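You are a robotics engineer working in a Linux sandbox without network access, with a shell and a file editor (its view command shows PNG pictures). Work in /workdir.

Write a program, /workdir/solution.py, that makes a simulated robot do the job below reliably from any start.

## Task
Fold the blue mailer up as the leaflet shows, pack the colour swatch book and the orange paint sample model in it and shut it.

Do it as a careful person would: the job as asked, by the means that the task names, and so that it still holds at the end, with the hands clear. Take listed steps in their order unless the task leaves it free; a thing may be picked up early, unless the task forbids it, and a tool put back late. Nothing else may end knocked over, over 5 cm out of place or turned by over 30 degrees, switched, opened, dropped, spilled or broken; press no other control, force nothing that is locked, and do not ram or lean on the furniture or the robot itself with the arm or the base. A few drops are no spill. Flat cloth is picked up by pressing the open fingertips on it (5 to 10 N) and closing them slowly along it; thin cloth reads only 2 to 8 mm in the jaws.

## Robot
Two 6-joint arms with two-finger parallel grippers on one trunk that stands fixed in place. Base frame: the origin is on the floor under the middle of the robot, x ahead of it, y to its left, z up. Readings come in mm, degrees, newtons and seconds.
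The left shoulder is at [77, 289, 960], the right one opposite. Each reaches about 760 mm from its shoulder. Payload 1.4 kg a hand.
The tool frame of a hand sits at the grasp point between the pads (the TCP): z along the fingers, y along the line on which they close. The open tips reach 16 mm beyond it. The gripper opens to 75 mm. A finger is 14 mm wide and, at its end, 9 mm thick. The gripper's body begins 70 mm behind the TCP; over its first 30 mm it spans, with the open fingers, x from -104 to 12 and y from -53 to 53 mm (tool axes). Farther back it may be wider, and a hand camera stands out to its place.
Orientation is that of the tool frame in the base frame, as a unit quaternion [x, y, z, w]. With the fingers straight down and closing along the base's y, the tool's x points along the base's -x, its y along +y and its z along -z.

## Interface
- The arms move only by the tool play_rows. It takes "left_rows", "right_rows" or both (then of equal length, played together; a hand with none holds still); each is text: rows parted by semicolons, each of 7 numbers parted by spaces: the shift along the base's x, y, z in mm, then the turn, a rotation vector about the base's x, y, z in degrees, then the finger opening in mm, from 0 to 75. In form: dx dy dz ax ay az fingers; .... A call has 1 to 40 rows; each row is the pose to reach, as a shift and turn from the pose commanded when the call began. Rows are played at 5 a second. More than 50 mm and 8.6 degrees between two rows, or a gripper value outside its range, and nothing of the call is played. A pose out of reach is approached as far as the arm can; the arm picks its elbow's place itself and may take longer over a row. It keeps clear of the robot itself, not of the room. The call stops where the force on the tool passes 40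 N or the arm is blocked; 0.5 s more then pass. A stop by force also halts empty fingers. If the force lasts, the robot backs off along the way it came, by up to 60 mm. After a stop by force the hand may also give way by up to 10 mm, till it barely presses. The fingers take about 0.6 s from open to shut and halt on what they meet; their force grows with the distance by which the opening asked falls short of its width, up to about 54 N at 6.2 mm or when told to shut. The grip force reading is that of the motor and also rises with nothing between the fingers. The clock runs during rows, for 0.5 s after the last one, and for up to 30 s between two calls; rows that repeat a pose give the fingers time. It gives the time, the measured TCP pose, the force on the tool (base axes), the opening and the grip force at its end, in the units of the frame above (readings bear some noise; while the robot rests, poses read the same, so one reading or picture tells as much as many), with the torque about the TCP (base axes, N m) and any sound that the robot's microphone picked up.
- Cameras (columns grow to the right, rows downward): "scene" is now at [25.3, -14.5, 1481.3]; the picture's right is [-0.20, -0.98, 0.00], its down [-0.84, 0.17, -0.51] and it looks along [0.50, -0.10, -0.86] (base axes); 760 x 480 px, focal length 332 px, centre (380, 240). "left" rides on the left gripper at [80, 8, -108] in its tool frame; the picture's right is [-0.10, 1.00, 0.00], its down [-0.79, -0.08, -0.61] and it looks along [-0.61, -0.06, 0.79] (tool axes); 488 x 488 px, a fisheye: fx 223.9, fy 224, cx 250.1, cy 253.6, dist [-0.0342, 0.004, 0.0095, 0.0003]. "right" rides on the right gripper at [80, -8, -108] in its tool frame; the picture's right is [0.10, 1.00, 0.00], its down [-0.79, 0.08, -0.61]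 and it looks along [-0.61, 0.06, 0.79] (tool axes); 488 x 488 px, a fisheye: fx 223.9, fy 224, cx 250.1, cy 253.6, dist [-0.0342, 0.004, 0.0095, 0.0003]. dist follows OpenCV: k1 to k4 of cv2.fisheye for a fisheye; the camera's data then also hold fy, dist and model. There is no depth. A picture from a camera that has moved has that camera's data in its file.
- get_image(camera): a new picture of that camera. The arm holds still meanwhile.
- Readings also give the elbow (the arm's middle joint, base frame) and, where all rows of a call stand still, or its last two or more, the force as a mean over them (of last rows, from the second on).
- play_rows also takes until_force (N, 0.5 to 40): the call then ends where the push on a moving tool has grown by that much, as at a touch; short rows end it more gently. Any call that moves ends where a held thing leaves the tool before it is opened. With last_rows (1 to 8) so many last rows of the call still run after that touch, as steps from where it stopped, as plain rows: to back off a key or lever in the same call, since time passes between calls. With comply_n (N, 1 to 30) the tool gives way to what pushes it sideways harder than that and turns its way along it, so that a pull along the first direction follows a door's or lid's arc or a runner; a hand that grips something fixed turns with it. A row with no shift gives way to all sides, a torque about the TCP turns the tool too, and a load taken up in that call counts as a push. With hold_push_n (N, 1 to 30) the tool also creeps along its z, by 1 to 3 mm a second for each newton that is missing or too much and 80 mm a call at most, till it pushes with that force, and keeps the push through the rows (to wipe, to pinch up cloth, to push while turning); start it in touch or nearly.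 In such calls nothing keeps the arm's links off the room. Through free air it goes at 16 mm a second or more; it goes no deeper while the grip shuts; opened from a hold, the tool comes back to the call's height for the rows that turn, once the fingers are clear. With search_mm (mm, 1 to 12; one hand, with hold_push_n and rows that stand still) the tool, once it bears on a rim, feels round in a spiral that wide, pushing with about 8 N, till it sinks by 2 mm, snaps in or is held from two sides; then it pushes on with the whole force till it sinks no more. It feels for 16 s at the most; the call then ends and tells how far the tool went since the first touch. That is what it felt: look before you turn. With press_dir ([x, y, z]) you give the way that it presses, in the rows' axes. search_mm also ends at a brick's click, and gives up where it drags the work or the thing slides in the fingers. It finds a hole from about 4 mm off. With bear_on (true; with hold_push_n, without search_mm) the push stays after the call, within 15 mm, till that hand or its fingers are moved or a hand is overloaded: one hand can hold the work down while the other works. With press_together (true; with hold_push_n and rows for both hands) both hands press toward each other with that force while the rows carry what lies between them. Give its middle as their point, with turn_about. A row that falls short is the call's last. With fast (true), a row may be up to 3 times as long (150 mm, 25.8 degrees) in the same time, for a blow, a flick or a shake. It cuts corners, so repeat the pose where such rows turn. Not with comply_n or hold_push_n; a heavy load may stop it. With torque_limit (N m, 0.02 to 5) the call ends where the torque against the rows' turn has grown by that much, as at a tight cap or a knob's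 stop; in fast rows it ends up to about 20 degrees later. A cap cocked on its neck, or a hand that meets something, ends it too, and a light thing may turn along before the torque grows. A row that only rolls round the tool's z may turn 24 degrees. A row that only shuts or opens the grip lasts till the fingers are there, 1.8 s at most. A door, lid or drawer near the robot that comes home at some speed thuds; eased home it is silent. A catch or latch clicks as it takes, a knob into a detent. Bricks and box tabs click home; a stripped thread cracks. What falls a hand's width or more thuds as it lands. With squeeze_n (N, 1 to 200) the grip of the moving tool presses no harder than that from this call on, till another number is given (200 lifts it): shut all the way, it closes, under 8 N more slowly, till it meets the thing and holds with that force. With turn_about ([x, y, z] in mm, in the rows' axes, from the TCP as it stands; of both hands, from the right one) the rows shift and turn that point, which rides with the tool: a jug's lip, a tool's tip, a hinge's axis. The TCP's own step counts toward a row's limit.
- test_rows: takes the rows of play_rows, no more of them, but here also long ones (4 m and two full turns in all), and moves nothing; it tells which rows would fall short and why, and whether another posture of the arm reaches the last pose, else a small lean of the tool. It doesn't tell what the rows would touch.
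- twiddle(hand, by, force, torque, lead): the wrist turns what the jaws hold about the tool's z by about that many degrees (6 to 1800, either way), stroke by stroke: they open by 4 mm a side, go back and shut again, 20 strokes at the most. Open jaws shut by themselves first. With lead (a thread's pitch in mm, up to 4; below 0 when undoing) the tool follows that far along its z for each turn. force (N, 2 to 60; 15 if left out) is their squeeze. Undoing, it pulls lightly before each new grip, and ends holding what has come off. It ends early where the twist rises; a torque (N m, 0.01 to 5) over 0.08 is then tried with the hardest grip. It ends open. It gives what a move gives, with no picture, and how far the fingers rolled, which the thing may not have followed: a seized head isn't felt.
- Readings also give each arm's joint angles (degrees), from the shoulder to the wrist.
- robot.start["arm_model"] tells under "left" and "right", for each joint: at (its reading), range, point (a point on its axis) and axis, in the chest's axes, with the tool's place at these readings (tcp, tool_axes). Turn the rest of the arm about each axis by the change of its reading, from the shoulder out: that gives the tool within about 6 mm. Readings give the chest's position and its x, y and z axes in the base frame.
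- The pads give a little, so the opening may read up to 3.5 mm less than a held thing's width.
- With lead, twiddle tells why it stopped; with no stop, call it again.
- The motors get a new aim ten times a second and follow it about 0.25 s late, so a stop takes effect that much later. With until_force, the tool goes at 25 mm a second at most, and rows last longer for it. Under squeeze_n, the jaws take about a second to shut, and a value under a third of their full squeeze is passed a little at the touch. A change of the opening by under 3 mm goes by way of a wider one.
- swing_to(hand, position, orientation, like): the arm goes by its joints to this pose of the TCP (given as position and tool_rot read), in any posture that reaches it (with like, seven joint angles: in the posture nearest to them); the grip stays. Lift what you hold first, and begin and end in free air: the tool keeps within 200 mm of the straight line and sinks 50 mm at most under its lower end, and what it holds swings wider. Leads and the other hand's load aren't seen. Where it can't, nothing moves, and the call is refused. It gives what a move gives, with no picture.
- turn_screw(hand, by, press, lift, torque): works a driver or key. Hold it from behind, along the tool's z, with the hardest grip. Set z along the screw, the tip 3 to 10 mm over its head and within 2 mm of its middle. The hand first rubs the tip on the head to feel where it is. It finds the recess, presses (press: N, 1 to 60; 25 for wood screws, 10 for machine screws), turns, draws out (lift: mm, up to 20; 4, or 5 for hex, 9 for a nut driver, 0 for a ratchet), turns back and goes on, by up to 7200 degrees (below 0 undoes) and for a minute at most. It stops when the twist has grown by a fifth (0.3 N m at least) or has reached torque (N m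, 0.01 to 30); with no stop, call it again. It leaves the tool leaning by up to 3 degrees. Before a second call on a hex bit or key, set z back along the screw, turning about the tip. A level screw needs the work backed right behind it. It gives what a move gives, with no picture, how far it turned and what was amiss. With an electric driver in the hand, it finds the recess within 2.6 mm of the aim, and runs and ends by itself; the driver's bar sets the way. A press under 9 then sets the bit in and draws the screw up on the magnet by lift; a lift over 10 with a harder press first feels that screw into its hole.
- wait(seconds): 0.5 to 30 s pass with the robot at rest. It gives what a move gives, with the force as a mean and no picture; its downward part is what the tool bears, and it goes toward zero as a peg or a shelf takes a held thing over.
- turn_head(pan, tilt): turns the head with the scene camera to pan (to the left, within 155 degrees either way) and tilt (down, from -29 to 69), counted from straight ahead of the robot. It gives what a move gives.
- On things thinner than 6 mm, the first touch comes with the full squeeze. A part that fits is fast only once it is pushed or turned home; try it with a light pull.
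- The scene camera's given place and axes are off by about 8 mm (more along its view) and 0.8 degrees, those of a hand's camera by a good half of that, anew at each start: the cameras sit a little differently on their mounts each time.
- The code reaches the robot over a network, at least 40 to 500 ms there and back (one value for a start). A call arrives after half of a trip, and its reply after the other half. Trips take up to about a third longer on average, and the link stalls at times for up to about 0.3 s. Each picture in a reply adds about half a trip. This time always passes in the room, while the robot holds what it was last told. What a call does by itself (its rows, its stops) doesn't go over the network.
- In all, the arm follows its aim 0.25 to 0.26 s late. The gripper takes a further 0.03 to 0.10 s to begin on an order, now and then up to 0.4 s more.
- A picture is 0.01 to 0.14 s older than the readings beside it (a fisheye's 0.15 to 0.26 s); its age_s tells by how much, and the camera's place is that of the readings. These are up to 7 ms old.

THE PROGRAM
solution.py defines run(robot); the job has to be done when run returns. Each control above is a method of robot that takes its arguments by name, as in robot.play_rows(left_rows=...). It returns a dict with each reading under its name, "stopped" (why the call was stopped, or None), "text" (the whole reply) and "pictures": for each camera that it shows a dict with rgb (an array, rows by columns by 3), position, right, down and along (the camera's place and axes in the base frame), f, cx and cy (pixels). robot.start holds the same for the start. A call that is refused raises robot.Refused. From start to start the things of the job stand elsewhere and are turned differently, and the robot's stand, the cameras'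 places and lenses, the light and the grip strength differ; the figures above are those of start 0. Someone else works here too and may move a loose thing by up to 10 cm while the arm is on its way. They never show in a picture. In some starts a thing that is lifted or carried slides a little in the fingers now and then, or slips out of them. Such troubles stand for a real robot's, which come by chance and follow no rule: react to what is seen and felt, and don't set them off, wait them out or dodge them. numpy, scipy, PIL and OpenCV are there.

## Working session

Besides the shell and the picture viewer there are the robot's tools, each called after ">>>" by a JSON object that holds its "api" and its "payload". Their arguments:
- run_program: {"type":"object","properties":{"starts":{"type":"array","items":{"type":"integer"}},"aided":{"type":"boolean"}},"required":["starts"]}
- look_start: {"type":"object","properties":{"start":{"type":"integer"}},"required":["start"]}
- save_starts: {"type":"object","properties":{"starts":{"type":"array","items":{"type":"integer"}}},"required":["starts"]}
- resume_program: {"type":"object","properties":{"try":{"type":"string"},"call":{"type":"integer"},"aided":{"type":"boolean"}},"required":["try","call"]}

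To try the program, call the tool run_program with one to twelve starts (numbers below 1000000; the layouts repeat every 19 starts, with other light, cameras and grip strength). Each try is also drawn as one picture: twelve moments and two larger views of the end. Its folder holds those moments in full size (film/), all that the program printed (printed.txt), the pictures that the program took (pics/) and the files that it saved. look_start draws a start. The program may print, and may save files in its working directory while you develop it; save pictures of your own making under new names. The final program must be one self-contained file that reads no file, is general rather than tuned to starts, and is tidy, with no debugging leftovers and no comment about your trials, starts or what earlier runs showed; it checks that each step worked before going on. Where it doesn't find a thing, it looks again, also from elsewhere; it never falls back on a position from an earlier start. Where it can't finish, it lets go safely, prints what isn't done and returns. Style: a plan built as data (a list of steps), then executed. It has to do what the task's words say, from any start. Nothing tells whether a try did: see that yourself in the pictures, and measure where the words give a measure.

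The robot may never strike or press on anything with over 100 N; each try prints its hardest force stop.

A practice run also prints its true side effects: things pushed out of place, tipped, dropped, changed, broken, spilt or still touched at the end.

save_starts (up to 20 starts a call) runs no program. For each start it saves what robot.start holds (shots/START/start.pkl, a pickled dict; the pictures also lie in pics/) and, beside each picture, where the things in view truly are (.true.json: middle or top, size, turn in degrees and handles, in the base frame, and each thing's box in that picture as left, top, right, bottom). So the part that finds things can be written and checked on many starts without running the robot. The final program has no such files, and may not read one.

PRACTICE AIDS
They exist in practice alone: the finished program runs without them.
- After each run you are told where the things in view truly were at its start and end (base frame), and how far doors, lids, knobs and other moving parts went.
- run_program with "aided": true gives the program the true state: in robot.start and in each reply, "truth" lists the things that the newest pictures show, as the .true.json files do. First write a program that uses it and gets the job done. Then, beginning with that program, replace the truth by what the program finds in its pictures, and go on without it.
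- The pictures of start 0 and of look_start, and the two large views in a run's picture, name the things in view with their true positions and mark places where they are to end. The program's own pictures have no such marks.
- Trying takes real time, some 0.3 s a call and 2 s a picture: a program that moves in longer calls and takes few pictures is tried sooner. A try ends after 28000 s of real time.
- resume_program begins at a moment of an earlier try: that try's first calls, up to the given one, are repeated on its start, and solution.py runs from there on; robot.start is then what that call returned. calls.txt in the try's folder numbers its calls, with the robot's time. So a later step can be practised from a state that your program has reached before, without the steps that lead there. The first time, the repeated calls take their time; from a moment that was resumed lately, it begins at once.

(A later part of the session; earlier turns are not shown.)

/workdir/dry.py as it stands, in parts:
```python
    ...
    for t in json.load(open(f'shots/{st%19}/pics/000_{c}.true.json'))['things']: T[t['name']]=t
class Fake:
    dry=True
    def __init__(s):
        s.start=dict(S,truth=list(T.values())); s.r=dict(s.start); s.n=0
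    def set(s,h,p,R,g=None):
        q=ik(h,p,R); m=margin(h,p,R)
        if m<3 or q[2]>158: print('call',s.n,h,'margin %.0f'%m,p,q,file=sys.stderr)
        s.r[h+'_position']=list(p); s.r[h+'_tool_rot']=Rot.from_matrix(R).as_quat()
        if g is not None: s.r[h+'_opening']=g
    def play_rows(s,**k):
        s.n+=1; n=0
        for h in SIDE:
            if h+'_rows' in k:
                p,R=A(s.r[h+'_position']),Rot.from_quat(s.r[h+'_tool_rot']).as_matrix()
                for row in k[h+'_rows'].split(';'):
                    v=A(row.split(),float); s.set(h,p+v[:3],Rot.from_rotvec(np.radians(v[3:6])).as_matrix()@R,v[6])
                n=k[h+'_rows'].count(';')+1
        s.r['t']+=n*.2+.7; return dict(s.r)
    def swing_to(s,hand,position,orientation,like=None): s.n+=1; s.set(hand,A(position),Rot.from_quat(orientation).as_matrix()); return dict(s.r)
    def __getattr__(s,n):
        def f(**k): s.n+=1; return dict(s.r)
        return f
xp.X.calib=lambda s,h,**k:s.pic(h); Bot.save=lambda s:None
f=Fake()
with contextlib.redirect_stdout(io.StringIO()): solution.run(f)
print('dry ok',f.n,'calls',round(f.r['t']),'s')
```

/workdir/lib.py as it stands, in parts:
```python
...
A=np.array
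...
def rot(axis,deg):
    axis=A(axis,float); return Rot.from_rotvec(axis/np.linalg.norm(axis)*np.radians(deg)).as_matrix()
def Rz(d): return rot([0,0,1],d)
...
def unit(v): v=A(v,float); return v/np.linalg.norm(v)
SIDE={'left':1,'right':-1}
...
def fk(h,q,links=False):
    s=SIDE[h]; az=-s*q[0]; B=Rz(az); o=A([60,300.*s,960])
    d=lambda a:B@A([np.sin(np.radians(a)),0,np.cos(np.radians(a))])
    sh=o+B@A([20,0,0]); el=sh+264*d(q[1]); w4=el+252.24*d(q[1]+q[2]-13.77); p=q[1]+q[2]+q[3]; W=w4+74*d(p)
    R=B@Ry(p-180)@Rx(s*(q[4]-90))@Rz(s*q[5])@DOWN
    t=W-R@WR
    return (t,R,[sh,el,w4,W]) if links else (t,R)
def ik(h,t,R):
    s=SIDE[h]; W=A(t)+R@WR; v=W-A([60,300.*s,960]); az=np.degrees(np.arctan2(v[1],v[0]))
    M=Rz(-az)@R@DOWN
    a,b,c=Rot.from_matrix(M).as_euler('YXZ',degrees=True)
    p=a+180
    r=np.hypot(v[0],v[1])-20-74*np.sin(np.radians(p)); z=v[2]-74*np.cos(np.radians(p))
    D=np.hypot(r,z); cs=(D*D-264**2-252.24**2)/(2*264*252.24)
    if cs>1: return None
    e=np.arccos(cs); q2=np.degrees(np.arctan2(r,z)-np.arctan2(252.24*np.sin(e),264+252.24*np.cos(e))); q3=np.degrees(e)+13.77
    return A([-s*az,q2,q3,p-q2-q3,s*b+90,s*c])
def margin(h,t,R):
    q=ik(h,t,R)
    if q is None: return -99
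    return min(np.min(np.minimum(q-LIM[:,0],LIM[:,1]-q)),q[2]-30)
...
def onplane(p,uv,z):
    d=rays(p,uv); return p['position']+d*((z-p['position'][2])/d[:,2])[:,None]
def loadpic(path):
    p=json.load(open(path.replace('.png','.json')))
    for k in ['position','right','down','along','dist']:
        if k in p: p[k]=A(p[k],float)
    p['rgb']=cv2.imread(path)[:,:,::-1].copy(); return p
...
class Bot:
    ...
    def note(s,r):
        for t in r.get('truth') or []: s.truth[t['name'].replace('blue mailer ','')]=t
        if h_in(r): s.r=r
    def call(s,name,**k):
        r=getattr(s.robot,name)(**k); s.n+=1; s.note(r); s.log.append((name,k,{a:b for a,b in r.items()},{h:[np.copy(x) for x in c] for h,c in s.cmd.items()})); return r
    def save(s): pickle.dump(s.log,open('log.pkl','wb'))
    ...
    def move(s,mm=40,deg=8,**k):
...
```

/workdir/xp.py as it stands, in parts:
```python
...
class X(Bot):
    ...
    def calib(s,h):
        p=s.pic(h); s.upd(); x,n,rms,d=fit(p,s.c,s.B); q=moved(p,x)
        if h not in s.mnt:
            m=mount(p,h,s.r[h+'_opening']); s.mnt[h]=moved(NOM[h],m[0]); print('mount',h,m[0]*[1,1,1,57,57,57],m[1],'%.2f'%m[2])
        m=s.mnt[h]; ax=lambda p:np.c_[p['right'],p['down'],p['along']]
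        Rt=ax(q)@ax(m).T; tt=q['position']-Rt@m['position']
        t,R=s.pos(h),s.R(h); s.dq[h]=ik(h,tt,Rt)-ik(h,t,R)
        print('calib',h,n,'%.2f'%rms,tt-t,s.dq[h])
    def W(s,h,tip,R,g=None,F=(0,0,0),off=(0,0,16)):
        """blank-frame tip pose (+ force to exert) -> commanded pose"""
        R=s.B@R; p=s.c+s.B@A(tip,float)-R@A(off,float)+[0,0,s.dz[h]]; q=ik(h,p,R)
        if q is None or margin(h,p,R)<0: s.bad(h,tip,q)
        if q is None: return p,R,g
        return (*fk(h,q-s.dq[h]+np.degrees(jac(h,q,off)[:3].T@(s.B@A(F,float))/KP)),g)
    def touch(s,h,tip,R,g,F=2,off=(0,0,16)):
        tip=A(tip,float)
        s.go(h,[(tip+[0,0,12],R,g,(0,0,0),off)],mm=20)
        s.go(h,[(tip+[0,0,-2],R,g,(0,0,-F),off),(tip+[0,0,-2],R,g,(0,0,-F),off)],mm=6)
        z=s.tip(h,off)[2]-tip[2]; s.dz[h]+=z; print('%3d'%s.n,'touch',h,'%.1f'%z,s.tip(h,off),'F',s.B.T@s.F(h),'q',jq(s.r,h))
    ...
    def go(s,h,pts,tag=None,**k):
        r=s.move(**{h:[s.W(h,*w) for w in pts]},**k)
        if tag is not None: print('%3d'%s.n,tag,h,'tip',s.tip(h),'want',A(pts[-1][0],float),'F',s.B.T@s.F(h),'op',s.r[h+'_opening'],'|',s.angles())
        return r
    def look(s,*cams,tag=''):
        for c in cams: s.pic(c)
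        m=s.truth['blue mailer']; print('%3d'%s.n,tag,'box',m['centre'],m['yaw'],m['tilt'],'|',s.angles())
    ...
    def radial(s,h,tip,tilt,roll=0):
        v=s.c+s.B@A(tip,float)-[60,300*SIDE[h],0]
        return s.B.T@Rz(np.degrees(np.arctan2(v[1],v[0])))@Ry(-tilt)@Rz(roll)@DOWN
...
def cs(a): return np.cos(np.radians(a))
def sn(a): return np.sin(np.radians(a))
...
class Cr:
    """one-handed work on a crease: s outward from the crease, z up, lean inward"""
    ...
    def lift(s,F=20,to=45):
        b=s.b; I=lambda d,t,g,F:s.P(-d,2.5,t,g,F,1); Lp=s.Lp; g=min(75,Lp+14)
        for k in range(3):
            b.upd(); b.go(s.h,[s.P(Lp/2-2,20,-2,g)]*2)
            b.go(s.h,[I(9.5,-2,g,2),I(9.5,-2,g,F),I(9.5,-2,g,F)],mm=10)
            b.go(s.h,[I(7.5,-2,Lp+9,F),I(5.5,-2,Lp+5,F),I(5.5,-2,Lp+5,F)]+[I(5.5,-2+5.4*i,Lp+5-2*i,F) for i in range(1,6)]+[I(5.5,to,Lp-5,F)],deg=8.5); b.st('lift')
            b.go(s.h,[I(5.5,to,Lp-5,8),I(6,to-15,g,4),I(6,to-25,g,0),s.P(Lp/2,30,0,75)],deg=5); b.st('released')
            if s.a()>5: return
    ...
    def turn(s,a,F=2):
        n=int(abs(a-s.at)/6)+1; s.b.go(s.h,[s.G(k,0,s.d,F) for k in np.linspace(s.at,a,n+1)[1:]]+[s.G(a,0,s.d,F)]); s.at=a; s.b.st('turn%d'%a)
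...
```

```bash
cd /workdir; cat > box.py <<'E'
"""articulated mailer + hand model"""
from lib import *
def _sym(h): h=A(h,float); return np.r_[h,h[::-1]*[-1,1]]
PAN={'base':(None,None,None,_sym([(88.3,-51.5),(88.3,51.5)])),
 'F':('base',(0,-51.5),(0,-1),_sym([(0.1,-102),(7,-105),(10,-112.3),(85,-112.3),(85,-51.5)])),
 'B':('base',(0,51.5),(0,1),_sym([(85,51.5),(85,112.4)])),
 'lid':('B',(0,112.4),(0,1),_sym([(77,112.4),(77,212)])),
 'flap':('lid',(0,212),(0,1),_sym([(72,212),(72,252),(67,264),(55,269)]))}
for n,s in (('r',1),('l',-1)):
    m=lambda P,t=1:A(P,float)*[s,t]
    ear=[(85,54),(127,54),(131,58),(131,96),(105,109),(85,112)]
    PAN[n+'fe']=('F',(85*s,0),(s,0),m(ear,-1)); PAN[n+'be']=('B',(85*s,0),(s,0),m(ear))
    PAN[n+'o']=('base',(88.3*s,0),(s,0),m([(88.3,-52),(149.4,-52),(149.4,52),(88.3,52)]))
    PAN[n+'t']=(n+'o',(149.4*s,0),(s,0),m([(149.4,-49),(156.3,-48.5),(156.3,48.5),(149.4,49)]))
    PAN[n+'i']=(n+'t',(156.3*s,0),(s,0),m([(156.3,-48.5),(213.5,-45.5),(213.5,-11),(216.5,-9),(216.5,9),(213.5,11),(213.5,45.5),(156.3,48.5)]))
    PAN[n+'w']=('lid',(77*s,0),(s,0),m([(77,113.5),(85,114.5),(97,120),(113,135),(128,160),(128,189),(77,208)]))
TRUE={'F':'front wall','B':'back wall','lid':'lid','flap':'tuck flap'}
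for n,w in (('r','right '),('l','left ')): TRUE.update({n+'fe':w+'front ear',n+'be':w+'back ear',n+'o':w+'outer wall',n+'t':w+'wall top',n+'i':w+'inner wall',n+'w':w+'lid wing'})
def H(R=np.eye(3),t=(0,0,0)): T=np.eye(4); T[:3,:3]=R; T[:3,3]=t; return T
def about(p,R): p=A([*p,0.][:3]); return H(R,p-R@p)
def ap(T,P): return A(P)@T[:3,:3].T+T[:3,3]
def frames(ang,ground='base'):
    T={'base':np.eye(4)}
    for n,(par,p,u,_) in PAN.items():
        if par: T[n]=T[par]@about(p,rot([u[1],-u[0],0],ang.get(n,0)))
    if ground!='base': G=np.linalg.inv(T[ground]); T={n:G@t for n,t in T.items()}
    return T
def tool(z,y):
    z=unit(z); y=unit(A(y,float)-z*(z@A(y,float))); return np.c_[np.cross(y,z),y,z]
def grid(x,y,z,st=6):
    ax=[np.linspace(a,b,int(abs(b-a)/st)+2) for a,b in (x,y,z)]; G=np.stack(np.meshgrid(*ax,indexing='ij'),-1); m=np.ones(G.shape[:3],bool); m[1:-1,1:-1,1:-1]=0; return G[m]
def handpts(g,h='left'):
    """points about the fingertip middle (tip at z=0)"""
    o={}
    for nm,s in (('+',1),('-',-1)):
        P=[]
        for z in np.arange(16,-71,-4.):
            th=np.interp(-z,[-16,11,42,70],[2.5,7.3,20,16]); x0=np.interp(-z,[-16,40,70],[-6.6,-45,-60])
            P.append(grid((x0,6.9),(s*g/2,s*(g/2+th)),(z,z),4))
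        o['f'+nm]=np.concatenate(P)
    o['body']=grid((-104,12),(-53,53),(-70,-100),8)
    a=np.radians(np.arange(0,360,15)); o['wrist']=np.concatenate([np.c_[-44+38*np.cos(a),38*np.sin(a),0*a+z] for z in range(-100,-210,-10)])
    s=SIDE[h]; o['cam']=np.r_[grid((68,104),(8*s-16,8*s+16),(-100,-136),8),grid((0,80),(-8,8),(-115,-130),8)]
    return {k:v-[0,0,16] for k,v in o.items()}
def pdist(P,poly):
    a=poly;b=np.roll(poly,-1,0); d=b-a; w=P[:,None,:2]-a; t=np.clip((w*d).sum(-1)/(d*d).sum(-1),0,1); e=np.linalg.norm(w-t[...,None]*d,axis=-1).min(1)
    y=P[:,1:2]; ins=(((a[:,1]>y)!=(b[:,1]>y))&(P[:,:1]<a[:,0]+(y-a[:,1])*d[:,0]/(d[:,1]+1e-12))).sum(1)%2==1
    return np.hypot(np.where(ins,0,e),P[:,2])-1.25
def clear(tip,R,g,T,h='left',lim=8,skip=()):
    out=[]
    for k,P in handpts(g,h).items():
        P=P@R.T+tip
        if P[:,2].min()+1.25<lim: out.append('%s/table %.0f'%(k,P[:,2].min()+1.25))
        for n,t in T.items():
            if n in skip and k[0]=='f': continue
            d=pdist((P-t[:3,3])@t[:3,:3],PAN[n][3]).min()
            if d<lim: out.append('%s/%s %.0f'%(k,n,d))
    return ', '.join(out)
def pinch(T,pt,d,flip=0):
    """tip place and tool axes for a pinch at flat point pt, fingers pointing along flat direction d; flip 0: tool y = inner face normal"""
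    return ap(T,[*pt,0]),T[:3,:3]@tool([*d,0],[0,0,-1 if flip else 1])
def draw(items,fn='/workdir/v/d.png',views=((-60,25),(0,0),(-90,0),(-90,90)),sc=.9):
    rows=[]
    for T,hands in items:
        row=[]
        for az,el in views:
            im=np.full((330,400,3),255,np.uint8); V=A([[-np.sin(np.radians(az)),np.cos(np.radians(az)),0],[0,0,0],[np.cos(np.radians(az))*np.cos(np.radians(el)),np.sin(np.radians(az))*np.cos(np.radians(el)),np.sin(np.radians(el))]]); V[1]=np.cross(V[2],V[0])
            pr=lambda P:((P-[0,0,90])@V[:2].T*[sc,-sc]+[200,165]).astype(np.int32)
            for (tip,R,g),col in zip(hands,[(0,0,200),(0,150,0)]):
                for k,P in handpts(g).items(): cv2.polylines(im,[cv2.convexHull(pr(P@R.T+tip))],True,col,1)
            for n,t in T.items(): cv2.polylines(im,[pr(ap(t,np.c_[PAN[n][3],0*PAN[n][3][:,0]]))],True,(200,80,0),1,cv2.LINE_AA)
            row.append(im)
        rows.append(np.hstack(row))
    cv2.imwrite(fn,np.vstack(rows))
E
cat > /tmp/t.py <<'E'
import sys; sys.path.insert(0,'/workdir')
from box import *
for a in (140,150,155,160):
    T=frames({'F':a}); print('F',a,clear(*pinch(T['F'],(0,-51.5-22),(0,1)),0,T,skip=['F']))
for a,f in ((90,90),(100,90),(110,90),(120,80),(130,60),(150,15)):
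    T=frames({'F':f,'B':a},'B'); print('B',a,f,clear(*pinch(T['F'],(0,-51.5-22),(0,1)),0,T,skip=['F']))
for B in (61,90):
  for psi in (20,35,50):
    for fl in (0,1):
        o=[]
        for e in (0,60,100,120,135):
            T=frames({'F':90,'B':B,'lbe':e,'lfe':0}); o.append(clear(*pinch(T['lbe'],(-105,76),(np.sin(np.radians(psi)),-np.cos(np.radians(psi))),fl),0,T,skip=['lbe'],lim=5))
        print('ear',B,psi,fl,' | '.join(o))
E
python3 /tmp/t.py
```

```text
F 140 
F 150 f+/base 8, body/B 7, body/rbe 7
F 155 f+/base 6, body/table -1, body/B -0, body/rbe -0
F 160 f+/table 6, f+/base 4, f-/base 6, body/table -12, body/B -1, body/rbe -1
B 90 90 
B 100 90 
B 110 90 body/table 1, body/lid -1, body/rw -1, wrist/table -19, wrist/flap -1
B 120 80 body/table -7, body/lid -1, body/flap -1, body/rw -1, wrist/table -27, wrist/flap -1, cam/flap 6
B 130 60 body/table 4, body/lid 7, body/flap 1, wrist/table 1
B 150 15 
ear 61 20 0 f+/lw -1, f-/lw -1, body/lw -1, cam/lid 0, cam/flap 0, cam/lw 1 | cam/lid -1, cam/flap -1, cam/lw 0 | cam/lid 4, cam/flap -1, cam/lw 4 | cam/flap -0, cam/lw 4 | body/lid -1, cam/flap 0, cam/lw 4
ear 61 20 1 f+/B 4, f+/lid 0, f+/lw -1, f-/B 4, f-/lid 0, f-/lw -1, body/lid -1, body/flap -1, body/lw -1, wrist/lid -0, wrist/flap -1 | f+/B 4, f+/lw -1, f-/B 4, f-/lid -1, f-/lw -1, body/lid -1, body/flap -1, body/lw -1, wrist/lid 0, wrist/flap 0 | f+/B 4, f+/lw -1, f-/B 3, f-/lid -1, f-/lw -1, body/lid -1, body/lw -1, wrist/lid 1, wrist/flap -0 | f+/B 3, f+/lw -1, f-/B -0, f-/lid -1, f-/lw -1, body/lid -1, body/lw -1, wrist/lid -1, wrist/flap -0 | f+/B 3, f+/lid 4, f+/lw -1, f-/B -1, f-/lid -1, f-/lw -1, body/lid -1, body/lw 1, wrist/lid 1, wrist/flap -1
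ear 61 35 0  |  | cam/flap -0 | cam/flap -1 | body/lid 3, cam/lid 1, cam/flap -1
ear 61 35 1 f+/lw -1, f-/lw -1, body/lid -1, body/flap 0, body/lw -1 | f+/lw 2, body/lid -1, body/flap 0, body/lw -1 | body/lid -1, body/flap -1, body/lw -1 | f-/lid 2, body/lid -1, body/flap -1, body/lw -0 | f-/B 4, f-/lid -1, body/lid -1, body/flap -0, body/lw 1, wrist/lid -0, wrist/flap -0
ear 61 50 0 body/table -24 |  |  | body/F -1 | body/F -0
ear 61 50 1 f+/lw -1, f-/lw -1, body/lw -1 |  |  | body/lid -1, body/flap -1 | body/lid -1, body/flap -1
ear 90 20 0 f+/lw -1, f-/lw -1, body/lw -1, cam/lid 0, cam/flap 0, cam/lw 1 | cam/lid -1, cam/flap -1, cam/lw 0 | cam/lid 4, cam/flap -1, cam/lw 4 | cam/flap -0, cam/lw 4 | body/lid -1, cam/flap 0, cam/lw 4
ear 90 20 1 f+/B 4, f+/lid 0, f+/lw -1, f-/B 4, f-/lid 0, f-/lw -1, body/lid -1, body/flap -1, body/lw -1, wrist/lid -0, wrist/flap -1 | f+/B 4, f+/lw -1, f-/B 4, f-/lid -1, f-/lw -1, body/lid -1, body/flap -1, body/lw -1, wrist/lid 0, wrist/flap 0 | f+/B 4, f+/lw -1, f-/B 3, f-/lid -1, f-/lw -1, body/lid -1, body/lw -1, wrist/lid 1, wrist/flap -0 | f+/B 3, f+/lw -1, f-/B -0, f-/lid -1, f-/lw -1, body/lid -1, body/lw -1, wrist/lid -1, wrist/flap -0 | f+/B 3, f+/lid 4, f+/lw -1, f-/B -1, f-/lid -1, f-/lw -1, body/lid -1, body/lw 1, wrist/lid 1, wrist/flap -1
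ear 90 35 0  | f+/lfe 4 | f+/F -1, f-/F -1, f-/lfe -1, body/F 2, cam/flap -0 | f+/F 1, f-/F -1, body/F -1, cam/flap -1 | body/F -1, body/lid 3, cam/lid 1, cam/flap -1
ear 90 35 1 f+/lw -1, f-/lw -1, body/lid -1, body/flap 0, body/lw -1 | f+/lw 2, body/lid -1, body/flap 0, body/lw -1 | body/lid -1, body/flap -1, body/lw -1 | f-/lid 2, body/lid -1, body/flap -1, body/lw -0 | f-/B 4, f-/lid -1, body/lid -1, body/flap -0, body/lw 1, wrist/lid -0, wrist/flap -0
ear 90 50 0 body/table 1 | f+/lfe -1, body/table 1, body/lfe 2 | f+/F -1, f-/F -1, f-/lfe -1, body/table 1, body/F -1, body/lfe 1 | f+/F -1, f-/F -1, body/table 1, body/base 2, body/F -1, wrist/F 2 | f-/F 4, body/table 1, body/base -1, body/F -1, wrist/F -0
ear 90 50 1 f+/lw -1, f-/lw -1, body/lw -1 |  |  | body/lid -1, body/flap -1 | body/lid -1, body/flap -1, cam/F -0
```

```bash
cd /workdir; cat > /tmp/t.py <<'E'
import sys,glob; sys.path.insert(0,'/workdir')
from lib import *
np.set_printoptions(precision=2)
for f in sorted(glob.glob('runs/*/log.pkl'))[-9:]:
    l=pickle.load(open(f,'rb')); E=[]
    for i,(n,k,r,c) in enumerate(l):
        if n=='play_rows' and not r['stopped'] and 'left_rows' in k and c['left'][0][2]>775 and r['left_opening']>40:
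            q=ik('left',c['left'][0],c['left'][1]); qm=ik('left',A(r['left_position']),Rot.from_quat(r['left_tool_rot']).as_matrix())
            if q is not None and qm is not None: E.append(np.r_[qm-q,A(r['left_position'])-c['left'][0]])
    if E: E=A(E); print(f[5:16],len(E),'med',np.median(E,0),'mad',np.median(abs(E-np.median(E,0)),0))
E
python3 /tmp/t.py; head -5 runs/016_start27/calls.txt | cut -c1-150; grep -h calib runs/01[3-6]*/log.txt runs/01[0-3]*/printed.txt | head -12
```

```text
013_start27 5 med [ 0.24  0.27 -0.02 -0.02  0.09  0.3  -0.78 -1.25 -1.29] mad [0.23 0.3  0.09 0.11 0.22 0.41 1.1  0.9  0.69]
013_start46 5 med [ 0.16  0.25 -0.    0.1   0.16  0.22 -1.27 -0.71 -1.16] mad [0.08 0.17 0.11 0.07 0.11 0.02 0.4  0.4  0.5 ]
013_start5/ 1 med [ 0.32  0.02 -0.39  0.28  0.29 -0.04  1.28 -0.44  0.96] mad [0. 0. 0. 0. 0. 0. 0. 0. 0.]
014_start27 6 med [ 0.06  0.2  -0.02 -0.03  0.11  0.09 -1.14  0.01 -0.67] mad [0.2  0.08 0.04 0.12 0.11 0.17 0.42 1.02 0.32]
014_start5/ 14 med [ 0.25 -0.16  0.16 -0.37  0.62 -0.1  -0.18 -0.13 -0.08] mad [0.13 0.46 0.16 0.41 0.21 0.21 0.81 0.5  2.02]
015_start27 7 med [ 0.19  0.05  0.16 -0.12  0.26  0.22 -0.67 -0.17 -1.43] mad [0.08 0.28 0.26 0.11 0.14 0.11 0.58 0.42 0.79]
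016_start2/ 4 med [ 0.12  0.34 -0.03 -0.1   0.15  0.17 -1.08  0.08 -1.51] mad [0.18 0.5  0.24 0.09 0.02 0.02 2.46 1.32 2.  ]
016_start27 9 med [-0.15  0.99  0.83 -2.51 -2.36  1.66  0.39 -7.17 -7.93] mad [0.09 0.44 0.32 0.66 0.11 0.18 1.27 0.45 0.8 ]
016_start46 13 med [ 0.1   0.46  0.18 -0.74  0.54  0.24  1.14  1.35 -3.14] mad [0.07 0.27 0.08 0.28 0.33 0.18 0.59 0.71 1.66]
1 1.9 s play_rows
2 2.2 s get_image
3 3.8 s play_rows
4 5.5 s play_rows
5 6.6 s play_rows
calib left 226 0.43 [ 2.1 -1.4  0.6] [ 0.6  0.7 -1.2  0.9  1.8  4.2]
calib left 226 0.45 [ 1.4 -0.1  2.2] [ 0.4  0.2 -0.9  0.9  1.8  3.9]
calib left 126 0.25 [-1.2 -0.8 -0.1] [ 0.5  0.  -0.1  0.3  0.5 -0.8]
calib right 256 0.35 [ 2.6 -5.4 -4.4] [ 0.1  0.5 -0.1  0.5  1.6 -2.1]
calib left 226 0.40 [ 2.1 -1.2  0.4] [ 0.6  0.7 -1.2  0.9  1.8  4.2]
calib left 129 0.24 [-1.7 -1.2 -0.2] [ 0.6  0.1 -0.3  0.6  0.5 -0.6]
calib right 243 0.34 [ 2.9 -4.3 -4.8] [ 0.2  0.7 -0.2  0.4  1.8 -1.9]
calib left 225 0.45 [ 2.9 -1.4  0.2] [ 0.7  0.7 -1.2  0.7  1.9  4.2]
calib left 166 0.45 [ 2.3 -5.4  3.1] [ 0.9  0.4 -1.3  1.8  0.1  2.9]
calib left 226 0.44 [ 2.3 -1.7  0.6] [ 0.7  0.7 -1.1  0.8  1.8  4.2]
calib left 227 0.47 [ 1.5 -0.9  2.5] [ 0.6  0.2 -0.9  0.9  1.8  4. ]
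calib left 221 0.32 [ 0.9  8.3 -0.2] [-0.9  1.3 -1.5  1.9  1.6  3.7]
```

```bash
cd /workdir; cat > xq.py <<'E'
"""experiments, second generation: poses in the box frame (card mid-plane z=0), truth aided"""
from xp import *
from box import *
import glob
class Y(X):
    def upd(s):
        m=s.truth['blue mailer']; s.c=A([*m['centre'][:2],741.25]); s.B=Rz(m['yaw'])
    def calib(s,h):
        s.upd(); X.calib(s,h)
    def mark(s,name):
        s.marks=getattr(s,'marks',{}); s.marks[name]={k:pickle.loads(pickle.dumps(getattr(s,k))) for k in ['n','cmd','dq','dz','mnt','c','B','truth']}
        pickle.dump(s.marks,open('marks.pkl','wb')) if not s.dry else 0; print('MARK',name,s.n)
    def restore(s,run,name):
        d=pickle.load(open(glob.glob('/workdir/runs/'+run+'*/marks.pkl')[0],'rb'))[name]; s.__dict__.update(d)
        if s.dry:
            for h in SIDE: s.robot.set(h,*s.cmd[h])
            s.r=dict(s.robot.r); s.robot.r.pop('truth')
        else: s.note(s.robot.start)
    def a(s): return {k:s.truth[v]['now'] for k,v in TRUE.items() if v in s.truth}
    def st(s,tag,h=L,off=(0,0,16)):
        m=s.truth['blue mailer']; f=lambda v:' '.join('%.0f'%x for x in v); y=(m['yaw']-rv(s.B)[2]+180)%360-180
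        print(s.n,tag,h[0],'tip',f(s.tip(h,off)),'F',f(s.B.T@s.F(h)),'op %.0f'%s.r[h+'_opening'],'box',f(s.B.T@(A(m['centre'])-s.c)),'y%d t%d'%(y,m['tilt']),'|',' '.join('%s=%.0f'%(k,v) for k,v in s.a().items() if abs(v)>2),s.r.get('sound',''))
    def wait(s,t): s.call('wait',seconds=t)
    def carry(s,h,pose,c,yaw,lift=0):
        c0,y0=s.c,rv(s.B)[2]; d=(yaw-y0+180)%360-180; n=int(max(abs(d)/5,np.linalg.norm(A(c)-c0[:2])/15))+1; W=[]
        for f in np.r_[0,np.linspace(0,1,n+1)[1:],1]:
            s.c=c0+f*(A([*c,c0[2]])-c0); s.B=Rz(y0+f*d); W.append(s.W(h,pose[0]+[0,0,lift],*pose[1:]))
        s.move(**{h:W+[s.W(h,*pose)]})
    def wtool(s,h,p,tilt=0,roll=0,g=None):
        v=A(p)-[60,300*SIDE[h],0]; s.move(**{h:[(A(p,float),Rz(np.degrees(np.arctan2(v[1],v[0])))@Ry(-tilt)@Rz(roll)@DOWN,g)]})
    def up(s,h,d=60,g=None):
        p,R,_=s.cmd[h]; s.move(**{h:[(p-R[:,2]*d,R,g)]})
    def chk(s,h,pts,ang,ground='base',skip=(),tag=''):
        if s.dry:
            o={clear(w[0],w[1],w[2],frames(ang,ground),h,3,skip) for w in pts}-{''}
            if o: print(tag,'CLEAR',sorted(o,key=len)[-1],file=sys.stderr)
def steps(a,b,d=6): return np.linspace(a,b,int(abs(b-a)/d)+2)[1:]
def lean(az,tilt,yaz):
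    """fingers down, hand leaning by tilt toward azimuth az; closing direction at azimuth yaz when upright"""
    return rot([-sn(az),cs(az),0],tilt)@Rz(yaz-90)@DOWN
def main2(robot,fs):
    n=int(os.environ.get('ST') or os.getcwd().split('start')[-1].split('_')[0]); b=Y(robot); b.dry=getattr(robot,'dry',False) is True
    if 'blue mailer' in b.truth: b.upd()
    f=fs[n] if isinstance(fs,dict) else fs
    if b.dry: return f(b)
    with open('log.txt','w') as o, contextlib.redirect_stdout(o):
        try: f(b)
        except BaseException: traceback.print_exc(file=o)
        finally: b.save()
E
sed -i "s/q=ik(h,p,R)\n        if q is None or/&/" xp.py
sed -i 's/x,n,rms,d=fit(p,s.c,s.B)/x,n,rms,d=fit(p,s.c,s.B)/' xp.py
cat > solution.py <<'E'
import sys; sys.path.insert(0,'/workdir')
from xq import *
def FP(f,b=0,g=0,F=0,x=0,psi=0,fl=0,s=20):
    T=frames({'F':f,'B':b},'B'); return (*pinch(T['F'],(x,-51.5-s),(-sn(psi),cs(psi)),fl),g,(0,0,-F))
def front(b):
    c=Cr(b,'front wall',(35,-51.5),(0,-1),61)
    b.go(L,[c.P(30,60,0,75)]); b.calib(L); p=c.P(-9,1.25,-2,75,0,1); b.touch(L,p[0],p[1],75,off=p[4]); b.dz[L]-=1.25
    c.lift(); c.pinch(d=20); b.dz[L]+=1.25; c.turn(90,0); return c
def A1(b):
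    b.wtool(R,(300,-250,950)); b.wtool(R,(380,0,900),20); b.calib(R); b.wtool(R,(250,-350,950))
    c=front(b); P=lambda *a,**k:FP(*a,x=35,s=23,fl=1-c.f,**k)
    b.mark('pinched')
    b.carry(L,P(90),(390,230),-12,3); b.st('carried')
    b.go(L,[P(k,F=1) for k in steps(90,148)]); b.wait(10); b.st('over'); b.look('scene')
    b.go(L,[P(k) for k in steps(148,88)]); b.st('back')
    for lo,hi in ((0,30),(30,60),(60,86)):
        b.go(L,[P(88,k,F=3) for k in steps(lo,hi)]); b.st('table%d'%hi)
    b.wait(10); b.look('scene'); b.mark('tilted')
    b.go(L,[P(88,k) for k in steps(86,0)]); b.st('down')
    b.carry(L,P(88),(410,110),-115,3); b.go(L,[P(88,g=40)]*3); b.up(L,90); b.wtool(L,(300,350,950)); b.look('scene'); b.st('rest'); b.mark('walls')
def drag(b):
    b.go(L,[((0,0,60),b.radial(L,(0,0,0),0),75)]); b.calib(L); R0=b.radial(L,(0,0,0),0); b.touch(L,(0,0,1.25),R0,75)
    for F,d,w in ((3,(-40,0,0),0),(6,(40,0,0),0),(6,(0,40,0),0),(12,(0,-40,0),0),(3,(0,0,0),30),(8,(0,0,0),-30),(2,(0,40,0),20)):
        b.upd(); b.go(L,[((0,0,15),R0,75),((0,0,1.25),R0,75,(0,0,-F))]+[((0,0,1.25),R0,75,(0,0,-F))],mm=10); b.st('on')
        b.go(L,[(A(d)+(0,0,1.25),Rz(w)@R0,75,(0,0,-F))]*2,mm=8,deg=4); b.st('drag %s %s %s'%(F,d,w)); b.go(L,[(A(d)+(0,0,15),Rz(w)@R0,75)]); R0=b.radial(L,(0,0,0),0)
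    for F,d,w in ((3,(0,-40,0),0),(6,(0,0,0),30)):
        b.upd(); b.go(L,[((0,0,15),R0,75),((0,0,1),R0,75,(0,0,-1))],mm=10); b.go(L,[((0,0,1),R0,75,(0,0,-1))]*3+[(A(d)+(0,0,1),Rz(w)@R0,75,(0,0,-1))]*2,mm=8,deg=4,hold_push_n=F); b.st('hdrag %s %s %s'%(F,d,w)); b.up(L,40)
def run(robot): main2(robot,{5:A1,4:drag})
E
sed -i 's/^xp.X.calib=lambda s,h,\*\*k:s.pic(h)/xp.X.calib=lambda s,h,**k:s.pic(h)/' dry.py; python3 dry.py 5; python3 dry.py 4
```

```text
dry ok 40 calls 84 s
dry ok 31 calls 53 scall 12 left margin -2 [379.4 169.4 733.8] [ 25.8  74.6  54.7  89.8  82.3 -84.5]
call 16 left margin -2 [379.4 169.4 733.8] [ 25.8  74.7  54.7  89.8  82.3 -84.5]
call 20 left margin -2 [379.4 169.4 733.8] [ 25.8  74.7  54.7  89.8  82.3 -84.5]
call 21 left margin 14 [305.1 195.9 777. ] [ 38.9  10.1 161.4 -19.5 101.2 -69.9]
call 21 left margin 6 [296.4 198.3 765.1] [ 42.4  19.3 169.3 -43.  105.7 -68.5]
call 21 left margin 1 [287.8 200.8 753.1] [ 46.7  39.4 174.3 -74.4 111.2 -67.2]
call 21 left margin 6 [313.3 193.5 753.1] [ 42.2  36.4 169.5 -67.8 108.2 -70.8]
call 21 left margin 11 [338.8 186.2 753.1] [ 38.8  35.  164.3 -62.  105.9 -73.4]
call 22 left margin 11 [338.8 186.2 753.1] [ 38.8  35.  164.3 -62.  105.9 -73.4]
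call 22 left margin 10 [336.9 186.7 753.1] [ 39.1  35.1 164.7 -62.4 106.1 -73.2]
call 22 left margin 10 [335.9 187.  753.1] [ 39.2  35.1 164.9 -62.6 106.2 -73.1]
call 22 left margin 10 [335.9 187.  753.1] [ 39.2  35.1 164.9 -62.6 106.2 -73.1]
call 23 left margin 15 [345.1 184.4 766.7] [ 36.9  23.4 160.2 -41.  103.1 -73.5]
call 24 left margin 1 [368.9 177.6 775.9] [  28.4   25.8  123.9   30.2   90.  -116.7]
call 24 left margin -7 [368.9 177.6 776. ] [  27.8   25.   125.3   29.7   90.  -125.1]
call 24 left margin -16 [368.9 177.6 776. ] [  27.1   24.2  126.5   29.3   90.  -133.6]
call 24 left margin -24 [368.9 177.6 776.1] [  26.3   23.6  127.6   28.9   90.  -142.3]
call 24 left margin -33 [368.9 177.6 776.2] [  25.3   23.   128.4   28.6   90.  -151.1]
call 24 left margin -42 [368.9 177.6 776.2] [  24.2   22.6  129.1   28.3   90.  -160. ]
call 24 left margin -51 [368.9 177.6 776.3] [  23.1   22.3  129.5   28.2   90.  -169. ]
call 24 left margin -60 [368.9 177.6 776.4] [  21.9   22.2  129.6   28.1   90.  -178. ]
call 24 left margin -55 [368.9 177.6 776.4] [ 20.7  22.3 129.6  28.2  90.  173. ]
call 24 left margin -46 [368.9 177.6 776.5] [ 19.5  22.4 129.3  28.3  90.  164. ]
call 24 left margin -37 [368.9 177.6 776.6] [ 18.4  22.8 128.7  28.5  90.  155.1]
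call 24 left margin -28 [368.9 177.6 776.6] [ 17.4  23.2 128.   28.8  90.  146.2]
call 24 left margin -19 [368.9 177.6 776.7] [ 16.5  23.8 127.   29.2  90.  137.5]
call 24 left margin -11 [368.9 177.6 776.7] [ 15.7  24.5 125.8  29.7  90.  128.9]
call 24 left margin -2 [368.9 177.6 776.8] [ 15.1  25.3 124.5  30.2  90.  120.4]
call 24 left margin 2 [372.5 163.3 777.1] [ 17.   27.1 121.4  31.5  90.  115.7]
call 24 left margin -3 [374.3 161.2 777.1] [ 17.5  27.  121.6  31.4  90.  121.2]
call 24 left margin -9 [376.4 159.5 777.1] [ 18.1  26.9 121.8  31.3  90.  126.7]
call 24 left margin -14 [378.8 158.2 777.1] [ 18.6  26.9 121.8  31.3  90.  132.2]
call 24 left margin -20 [381.5 157.3 777.1] [ 19.1  26.9 121.8  31.3  90.  137.7]
call 24 left margin -25 [384.4 156.8 777.1] [ 19.5  27.  121.7  31.4  90.  143. ]
call 24 left margin -30 [387.4 156.7 777.1] [ 19.9  27.1 121.5  31.5  90.  148.4]
call 24 left margin -36 [390.6 157.  777.1] [ 20.3  27.2 121.2  31.6  90.  153.7]
call 24 left margin -41 [393.9 157.8 777.1] [ 20.6  27.5 120.8  31.7  90.  158.9]
call 24 left margin -46 [397.3 159.1 777.1] [ 20.8  27.7 120.4  31.9  90.  164.1]
call 24 left margin -51 [400.7 160.8 777.1] [ 20.9  28.  120.   32.1  90.  169.2]
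call 24 left margin -56 [404.  163.  777.1] [ 21.   28.3 119.5  32.3  90.  174.2]
call 24 left margin -61 [407.3 165.7 777.1] [ 21.   28.6 119.   32.5  90.  179.2]
call 25 left margin -58 [410.5 168.8 777.1] [  21.    28.9  118.4   32.7   90.  -175.9]
call 25 left margin -53 [413.6 172.3 777.1] [  20.9   29.2  117.9   32.9   90.  -171.1]
call 25 left margin -53 [413.6 172.3 777.1] [  20.9   29.2  117.9   32.9   90.  -171.1]
call 25 left margin -53 [413.6 172.3 774.1] [  20.9   29.7  118.    32.3   90.  -171.1]
call 26 left margin -57 [411.5 177.4 771.4] [  17.3   29.6  119.1   31.4   84.3 -174.6]
call 26 left margin -60 [412.4 181.3 770.8] [  13.8   29.9  119.6   30.9   78.6 -178.1]
call 26 left margin -60 [413.3 185.2 769.7] [ 10.3  30.9 119.5  30.8  72.9 178.3]
call 26 left margin -57 [414.2 188.9 768.2] [  6.9  32.6 118.8  31.4  67.3 174.5]
call 26 left margin -53 [415.2 192.4 766.4] [  3.7  35.  117.6  32.6  61.9 170.6]
call 26 left margin -48 [416.1 195.7 764.1] [  0.7  37.9 115.8  34.5  56.6 166.4]
call 26 left margin -44 [416.9 198.7 761.5] [ -2.1  41.4 113.4  37.3  51.6 161.9]
call 26 left margin -39 [417.7 201.4 758.6] [ -4.5  45.5 110.4  41.   46.8 156.9]
call 26 left margin -33 [418.3 203.7 755.5] [ -6.7  50.1 106.6  45.8  42.3 151.4]
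call 26 left margin -27 [418.8 205.7 752.2] [ -8.5  55.3 102.2  51.8  38.2 145. ]
call 29 left margin -33 [420.  202.6 758.8] [ -6.8  50.2 106.3  46.3  41.3 150.8]
call 29 left margin -38 [419.5 200.3 761.6] [ -4.8  45.8 109.8  41.6  45.5 156.1]
call 29 left margin -43 [418.9 197.7 764.2] [ -2.5  41.9 112.8  37.9  50.  160.9]
call 29 left margin -47 [418.3 194.9 766.6] [ -0.   38.5 115.1  35.1  54.7 165.3]
call 29 left margin -51 [417.7 191.8 768.6] [  2.7  35.5 117.   33.   59.7 169.3]
call 29 left margin -55 [417.  188.6 770.3] [  5.7  33.1 118.3  31.6  64.9 173.1]
call 29 left margin -59 [416.3 185.3 771.8] [  8.8  31.3 119.1  30.8  70.2 176.6]
call 29 left margin -62 [415.6 181.8 772.9] [  12.1   30.1  119.4   30.5   75.6 -179.9]
call 29 left margin -59 [414.8 178.3 773.6] [  15.4   29.4  119.3   30.8   81.1 -176.5]
call 29 left margin -55 [414.  174.6 774. ] [  18.8   29.4  118.6   31.6   86.6 -173.2]
call 29 left margin -52 [413.3 171.  774.1] [  22.1   30.   117.6   32.8   92.  -169.9]
call 30 left margin -55 [405.4 178.  775.8] [  19.    28.8  118.6   34.3   87.1 -172.9]
call 30 left margin -58 [406.5 182.8 784.2] [  15.7   27.4  118.7   35.4   82.4 -176.1]
call 30 left margin -62 [407.9 188.3 792.1] [  12.3   26.6  118.4   37.    77.7 -179.5]
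call 30 left margin -59 [409.6 194.4 799.4] [  8.8  26.3 117.6  39.   73.  176.9]
call 30 left margin -55 [411.6 201.  806.2] [  5.3  26.8 116.3  41.5  68.5 173.1]
call 30 left margin -51 [413.8 208.2 812.3] [  1.8  27.9 114.6  44.5  64.1 168.9]
call 31 left margin -46 [416.1 215.8 817.8] [ -1.5  29.6 112.3  48.1  59.9 164.4]
call 31 left margin -42 [418.5 223.7 822.5] [ -4.8  32.  109.6  52.2  55.9 159.5]
call 31 left margin -36 [420.9 232.  826.5] [ -7.9  35.  106.3  57.1  52.3 154.2]
call 31 left margin -30 [423.3 240.5 829.7] [-10.8  38.6 102.5  62.6  49.  148.4]
call 31 left margin -24 [425.5 249.1 832.2] [-13.5  42.7  98.2  68.8  46.1 142.2]
call 31 left margin -18 [427.8 257.9 834. ] [-15.9  47.4  93.4  75.7  43.7 135.6]
call 32 left margin -10 [430.1 267.1 835.2] [-18.3  52.9  87.8  83.5  41.6 128.4]
call 32 left margin -4 [432.5 276.3 835.5] [-20.3  58.7  81.9  91.9  40.  120.9]
call 32 left margin -13 [434.9 285.5 835. ] [-22.2  64.9  75.4 100.6  38.8 113.3]
call 32 left margin -22 [437.3 294.8 833.5] [-23.8  71.5  68.5 109.7  38.2 105.9]
call 32 left margin -31 [439.7 303.9 830.9] [-25.1  78.4  61.1 118.9  38.1  98.6]
call 35 left margin -23 [439.3 293.4 844.5] [-23.6  70.1  69.1 111.1  37.3 105.9]
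call 35 left margin -13 [437.  282.6 846.1] [-21.8  63.   76.6 100.9  37.6 114.1]
call 35 left margin -5 [434.7 271.7 846.5] [-19.7  56.2  83.5  91.1  38.6 122.5]
call 35 left margin -13 [432.4 260.9 845.8] [-17.3  49.9  89.9  81.8  40.3 130.7]
call 35 left margin -21 [430.1 250.1 844. ] [-14.7  44.2  95.7  73.1  42.7 138.6]
call 35 left margin -28 [427.8 239.6 841.1] [-11.7  39.1 100.8  65.3  45.8 145.9]
call 35 left margin -35 [425.7 229.4 837.1] [ -8.4  34.8 105.3  58.4  49.5 152.7]
call 35 left margin -41 [423.6 219.6 832.1] [ -4.9  31.3 109.1  52.5  53.8 158.9]
call 35 left margin -47 [421.6 210.4 826.2] [ -1.1  28.6 112.2  47.4  58.6 164.6]
call 35 left margin -52 [419.8 201.8 819.3] [  2.8  26.8 114.6  43.2  63.7 169.7]
call 35 left margin -56 [418.1 193.9 811.6] [  6.8  25.8 116.4  39.8  69.2 174.4]
call 35 left margin -61 [416.6 186.9 803.2] [ 10.8  25.6 117.6  37.1  74.8 178.7]
call 35 left margin -59 [415.3 180.6 794. ] [  14.7   26.3  118.2   35.1   80.6 -177.2]
call 35 left margin -55 [414.2 175.3 784.3] [  18.5   27.8  118.2   33.7   86.3 -173.5]
call 35 left margin -52 [413.3 171.  774.1] [  22.1   30.   117.5   32.9   92.  -169.9]
call 36 left margin -52 [413.3 171.  777.1] [  22.1   29.5  117.4   33.5   92.  -169.9]
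call 36 left margin -56 [409.1 163.5 777.1] [  22.9   29.2  118.    33.1   92.  -173.9]
call 36 left margin -60 [404.8 156.5 777.1] [  23.7   28.8  118.6   32.7   92.  -178.1]
call 36 left margin -60 [400.4 149.9 777.1] [ 24.4  28.5 119.1  32.3  92.  177.7]
call 36 left margin -55 [395.9 143.8 777.1] [ 25.1  28.2 119.7  32.   92.  173.5]
call 36 left margin -51 [391.5 138.1 777.1] [ 25.6  27.9 120.1  31.6  92.  169.1]
call 36 left margin -47 [387.  132.9 777.1] [ 26.1  27.6 120.6  31.3  91.9 164.7]
call 36 left margin -42 [382.6 128.2 777.1] [ 26.6  27.4 120.9  31.   91.9 160.2]
call 36 left margin -38 [378.3 123.9 777.1] [ 26.9  27.2 121.2  30.7  91.8 155.7]
call 36 left margin -33 [374.2 120.1 777.1] [ 27.2  27.1 121.5  30.5  91.8 151.1]
call 36 left margin -28 [370.2 116.7 777.1] [ 27.5  27.  121.6  30.3  91.7 146.4]
call 36 left margin -24 [366.5 113.6 777.1] [ 27.7  27.  121.7  30.1  91.6 141.7]
call 36 left margin -19 [363.  111.  777.1] [ 27.8  27.  121.7  30.   91.5 137. ]
call 36 left margin -14 [359.8 108.8 777.1] [ 27.9  27.  121.6  29.9  91.4 132.1]
call 36 left margin -9 [356.9 106.9 777.1] [ 28.   27.1 121.4  29.9  91.2 127.3]
call 36 left margin -4 [354.3 105.3 777.1] [ 28.   27.3 121.1  29.9  91.1 122.4]
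call 36 left margin 1 [352.1 104.  777.1] [ 27.9  27.6 120.7  30.   90.9 117.5]
```

```bash
cd /workdir; python3 - <<'E'
s=open('dry.py').read()
s=s.replace("if m<3 or q[2]>158: print('call',s.n,h,'margin %.0f'%m,p,q,file=sys.stderr)","if m<3 and m<BAD.get(s.n,[9])[0]: BAD[s.n]=(round(m),h,p,q)")
s=s.replace("class Fake:","BAD={}\nclass Fake:").replace("print('dry ok'","[print('call',k,*v) for k,v in list(BAD.items())[:8]]\nprint('dry ok' if not BAD else 'BAD'")
open('dry.py','w').write(s)
s=open('solution.py').read()
s=s.replace("(0,-1),61)\n","(0,-1),61,flip=0)\n").replace("fl=1-c.f","fl=0")
open('solution.py','w').write(s)
E
python3 dry.py 5
```

```text
Traceback (most recent call last):
  File "/workdir/dry.py", line 34, in <module>
    with contextlib.redirect_stdout(io.StringIO()): solution.run(f)
                                                    ~~~~~~~~~~~~^^^
  File "/workdir/solution.py", line 28, in run
    def run(robot): main2(robot,{5:A1,4:drag})
                    ~~~~~^^^^^^^^^^^^^^^^^^^^^
  File "/workdir/xq.py", line 45, in main2
    if b.dry: return f(b)
                     ~^^^
  File "/workdir/solution.py", line 17, in A1
    b.go(L,[P(88,k,F=3) for k in steps(lo,hi)]); b.st('table%d'%hi)
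                                                 ~~~~^^^^^^^^^^^^^^
  File "/workdir/xq.py", line 22, in st
    print(s.n,tag,h[0],'tip',f(s.tip(h,off)),'F',f(s.B.T@s.F(h)),'op %.0f'%s.r[h+'_opening'],'box',f(s.B.T@(A(m['centre'])-s.c)),'y%d t%d'%(y,m['tilt']),'|',' '.join('%s=%.0f'%(k,v) for k,v in s.a().items() if abs(v)>2),s.r.get('sound',''))
                               ~~~~~^^^^^^^
  File "/workdir/xp.py", line 30, in tip
    p,R=fk(h,ik(h,s.pos(h),s.R(h))+s.dq[h]); return s.B.T@(p+R@A(off,float)-s.c-[0,0,s.dz[h]])
             ~~~~~~~~~~~~~~~~~~~~~^~~~~~~~
TypeError: unsupported operand type(s) for +: 'NoneType' and 'float'
```

```bash
cd /workdir; cat > /tmp/t.py <<'E'
import sys; sys.path.insert(0,'/workdir')
from xq import *
p=loadpic('shots/0/pics/000_scene.png')
for z in (860,880,893,910): print(z,onplane(p,[(178,440),(548,368),(110,400),(600,307),(645,428)],z)[:,:2].round().tolist())
def FP(f,b=0,x=0,psi=0,fl=0,s=23):
    T=frames({'F':f,'B':b},'B'); return pinch(T['F'],(x,-51.5-s),(-sn(psi),cs(psi)),fl)
for psi,fl in ((0,0),(-20,0),(0,1)):
  P=[FP(f,b,psi=psi,fl=fl) for f,b in ((90,0),(120,0),(150,0),(88,40),(88,70),(88,100))]
  print('psi',psi,fl)
  for c in ((330,150),(400,150),(450,150),(330,250),(400,250),(450,250),(400,350)):
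    o=[]
    for yaw in range(-180,180,15):
        B=Rz(yaw); m=99; wx=999
        for t,R in P:
            R=B@R; t=A([*c,741])+B@t-16*R[:,2]; m=min(m,margin(L,t,R))
            if m>0: wx=min(wx,min(l[0] for l in fk(L,ik(L,t,R),1)[2][2:]))
        if m>0: o.append('%d:%d/%d'%(yaw,m,wx))
    print(c,' '.join(o))
E
python3 /tmp/t.py
```

```text
860 [[86.0, 303.0], [69.0, -327.0], [169.0, 422.0], [153.0, -477.0], [-48.0, -440.0]]
880 [[84.0, 293.0], [68.0, -317.0], [165.0, 408.0], [149.0, -462.0], [-46.0, -426.0]]
893 [[83.0, 287.0], [67.0, -310.0], [162.0, 399.0], [146.0, -452.0], [-45.0, -417.0]]
910 [[81.0, 278.0], [65.0, -302.0], [158.0, 387.0], [143.0, -440.0], [-43.0, -406.0]]
psi 0 0
(330, 150) 
(400, 150) 
(450, 150) 
(330, 250) 
(400, 250) 
(450, 250) 
(400, 350) 
psi -20 0
(330, 150) 
(400, 150) 
(450, 150) 
(330, 250) 
(400, 250) 
(450, 250) 
(400, 350) 
psi 0 1
(330, 150) 
(400, 150) 
(450, 150) 
(330, 250) 
(400, 250) 
(450, 250) 
(400, 350) /workdir/lib.py:32: RuntimeWarning: invalid value encountered in arccos
  e=np.arccos(cs); q2=np.degrees(np.arctan2(r,z)-np.arctan2(252.24*np.sin(e),264+252.24*np.cos(e))); q3=np.degrees(e)+13.77
```

```bash
cd /workdir; sed -i 's/if cs>1: return None/if abs(cs)>1: return None/' lib.py; cat > /tmp/t.py <<'E'
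import sys; sys.path.insert(0,'/workdir')
from xq import *
def FP(f,b=0,x=0,psi=0,fl=0,s=23):
    T=frames({'F':f,'B':b},'B'); return pinch(T['F'],(x,-51.5-s),(-sn(psi),cs(psi)),fl)
for psi,fl in ((0,0),(-25,0),(0,1),(25,1)):
  PF=[FP(f,0,psi=psi,fl=fl) for f in range(90,151,10)]; PB=[FP(88,b,psi=psi,fl=fl) for b in range(0,111,10)]
  print('psi',psi,fl,'yaw:maxF/maxB')
  for c in ((330,250),(400,150),(400,250),(400,350),(470,250)):
    o=[]
    for yaw in range(-180,180,15):
        B=Rz(yaw)
        def ok(t,R):
            R=B@R; t=A([*c,741])+B@t-16*R[:,2]
            return margin(L,t,R)>2 and min(l[0] for l in fk(L,ik(L,t,R),1)[2][2:])>215
        n=[next((i for i,w in enumerate(P) if not ok(*w)),len(P))-1 for P in (PF,PB)]
        if n[0]>=4 and n[1]>=6: o.append('%d:%d/%d'%(yaw,90+10*n[0],10*n[1]))
    print(c,' '.join(o))
E
python3 /tmp/t.py
```

```text
psi 0 0 yaw:maxF/maxB
(330, 250) -15:150/60 0:150/70 15:150/80 30:150/80
(400, 150) -15:150/60 0:150/80 15:150/80 30:150/80 45:150/70
(400, 250) 0:150/60 15:150/80 30:150/80 45:150/80 60:150/60
(400, 350) 15:150/60 30:150/70 45:150/80 60:150/70
(470, 250) 0:150/60 15:150/70 30:150/80 45:150/80 60:150/80 75:150/70 90:150/60 105:150/60
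psi -25 0 yaw:maxF/maxB
(330, 250) -30:150/60 -15:150/70 0:150/80 15:150/90
(400, 150) -45:150/60 -30:150/70 -15:150/80 0:150/90 15:150/80 30:150/60
(400, 250) -30:150/60 -15:150/70 0:150/80 15:150/80 30:150/60
(400, 350) -15:150/60 0:150/70 15:150/80 30:150/80
(470, 250) -15:150/70 0:150/80 15:150/90 30:150/80 45:150/70 60:150/60 75:150/60 90:150/60
psi 0 1 yaw:maxF/maxB
(330, 250) 135:150/70 150:150/70 165:150/60
(400, 150) 105:150/60 120:150/80 135:150/70 150:150/60
(400, 250) 120:150/70 135:150/80 150:150/70 165:150/60
(400, 350) -180:150/60 120:150/60 135:150/80 150:150/80 165:150/80
(470, 250) 60:150/60 75:150/60 90:150/60 105:150/70 120:150/80 135:150/80 150:150/80 165:150/60
psi 25 1 yaw:maxF/maxB
(330, 250) -180:150/70 -165:150/60 165:150/80
(400, 150) -180:150/60 135:150/60 150:150/80 165:150/70
(400, 250) -180:150/70 -165:150/60 150:150/80 165:150/80
(400, 350) -180:150/80 -165:150/70 -150:150/60 150:150/60 165:150/80
(470, 250) -180:150/70 75:150/70 90:150/60 105:150/60 120:150/60 135:150/80 150:150/90 165:150/80
```

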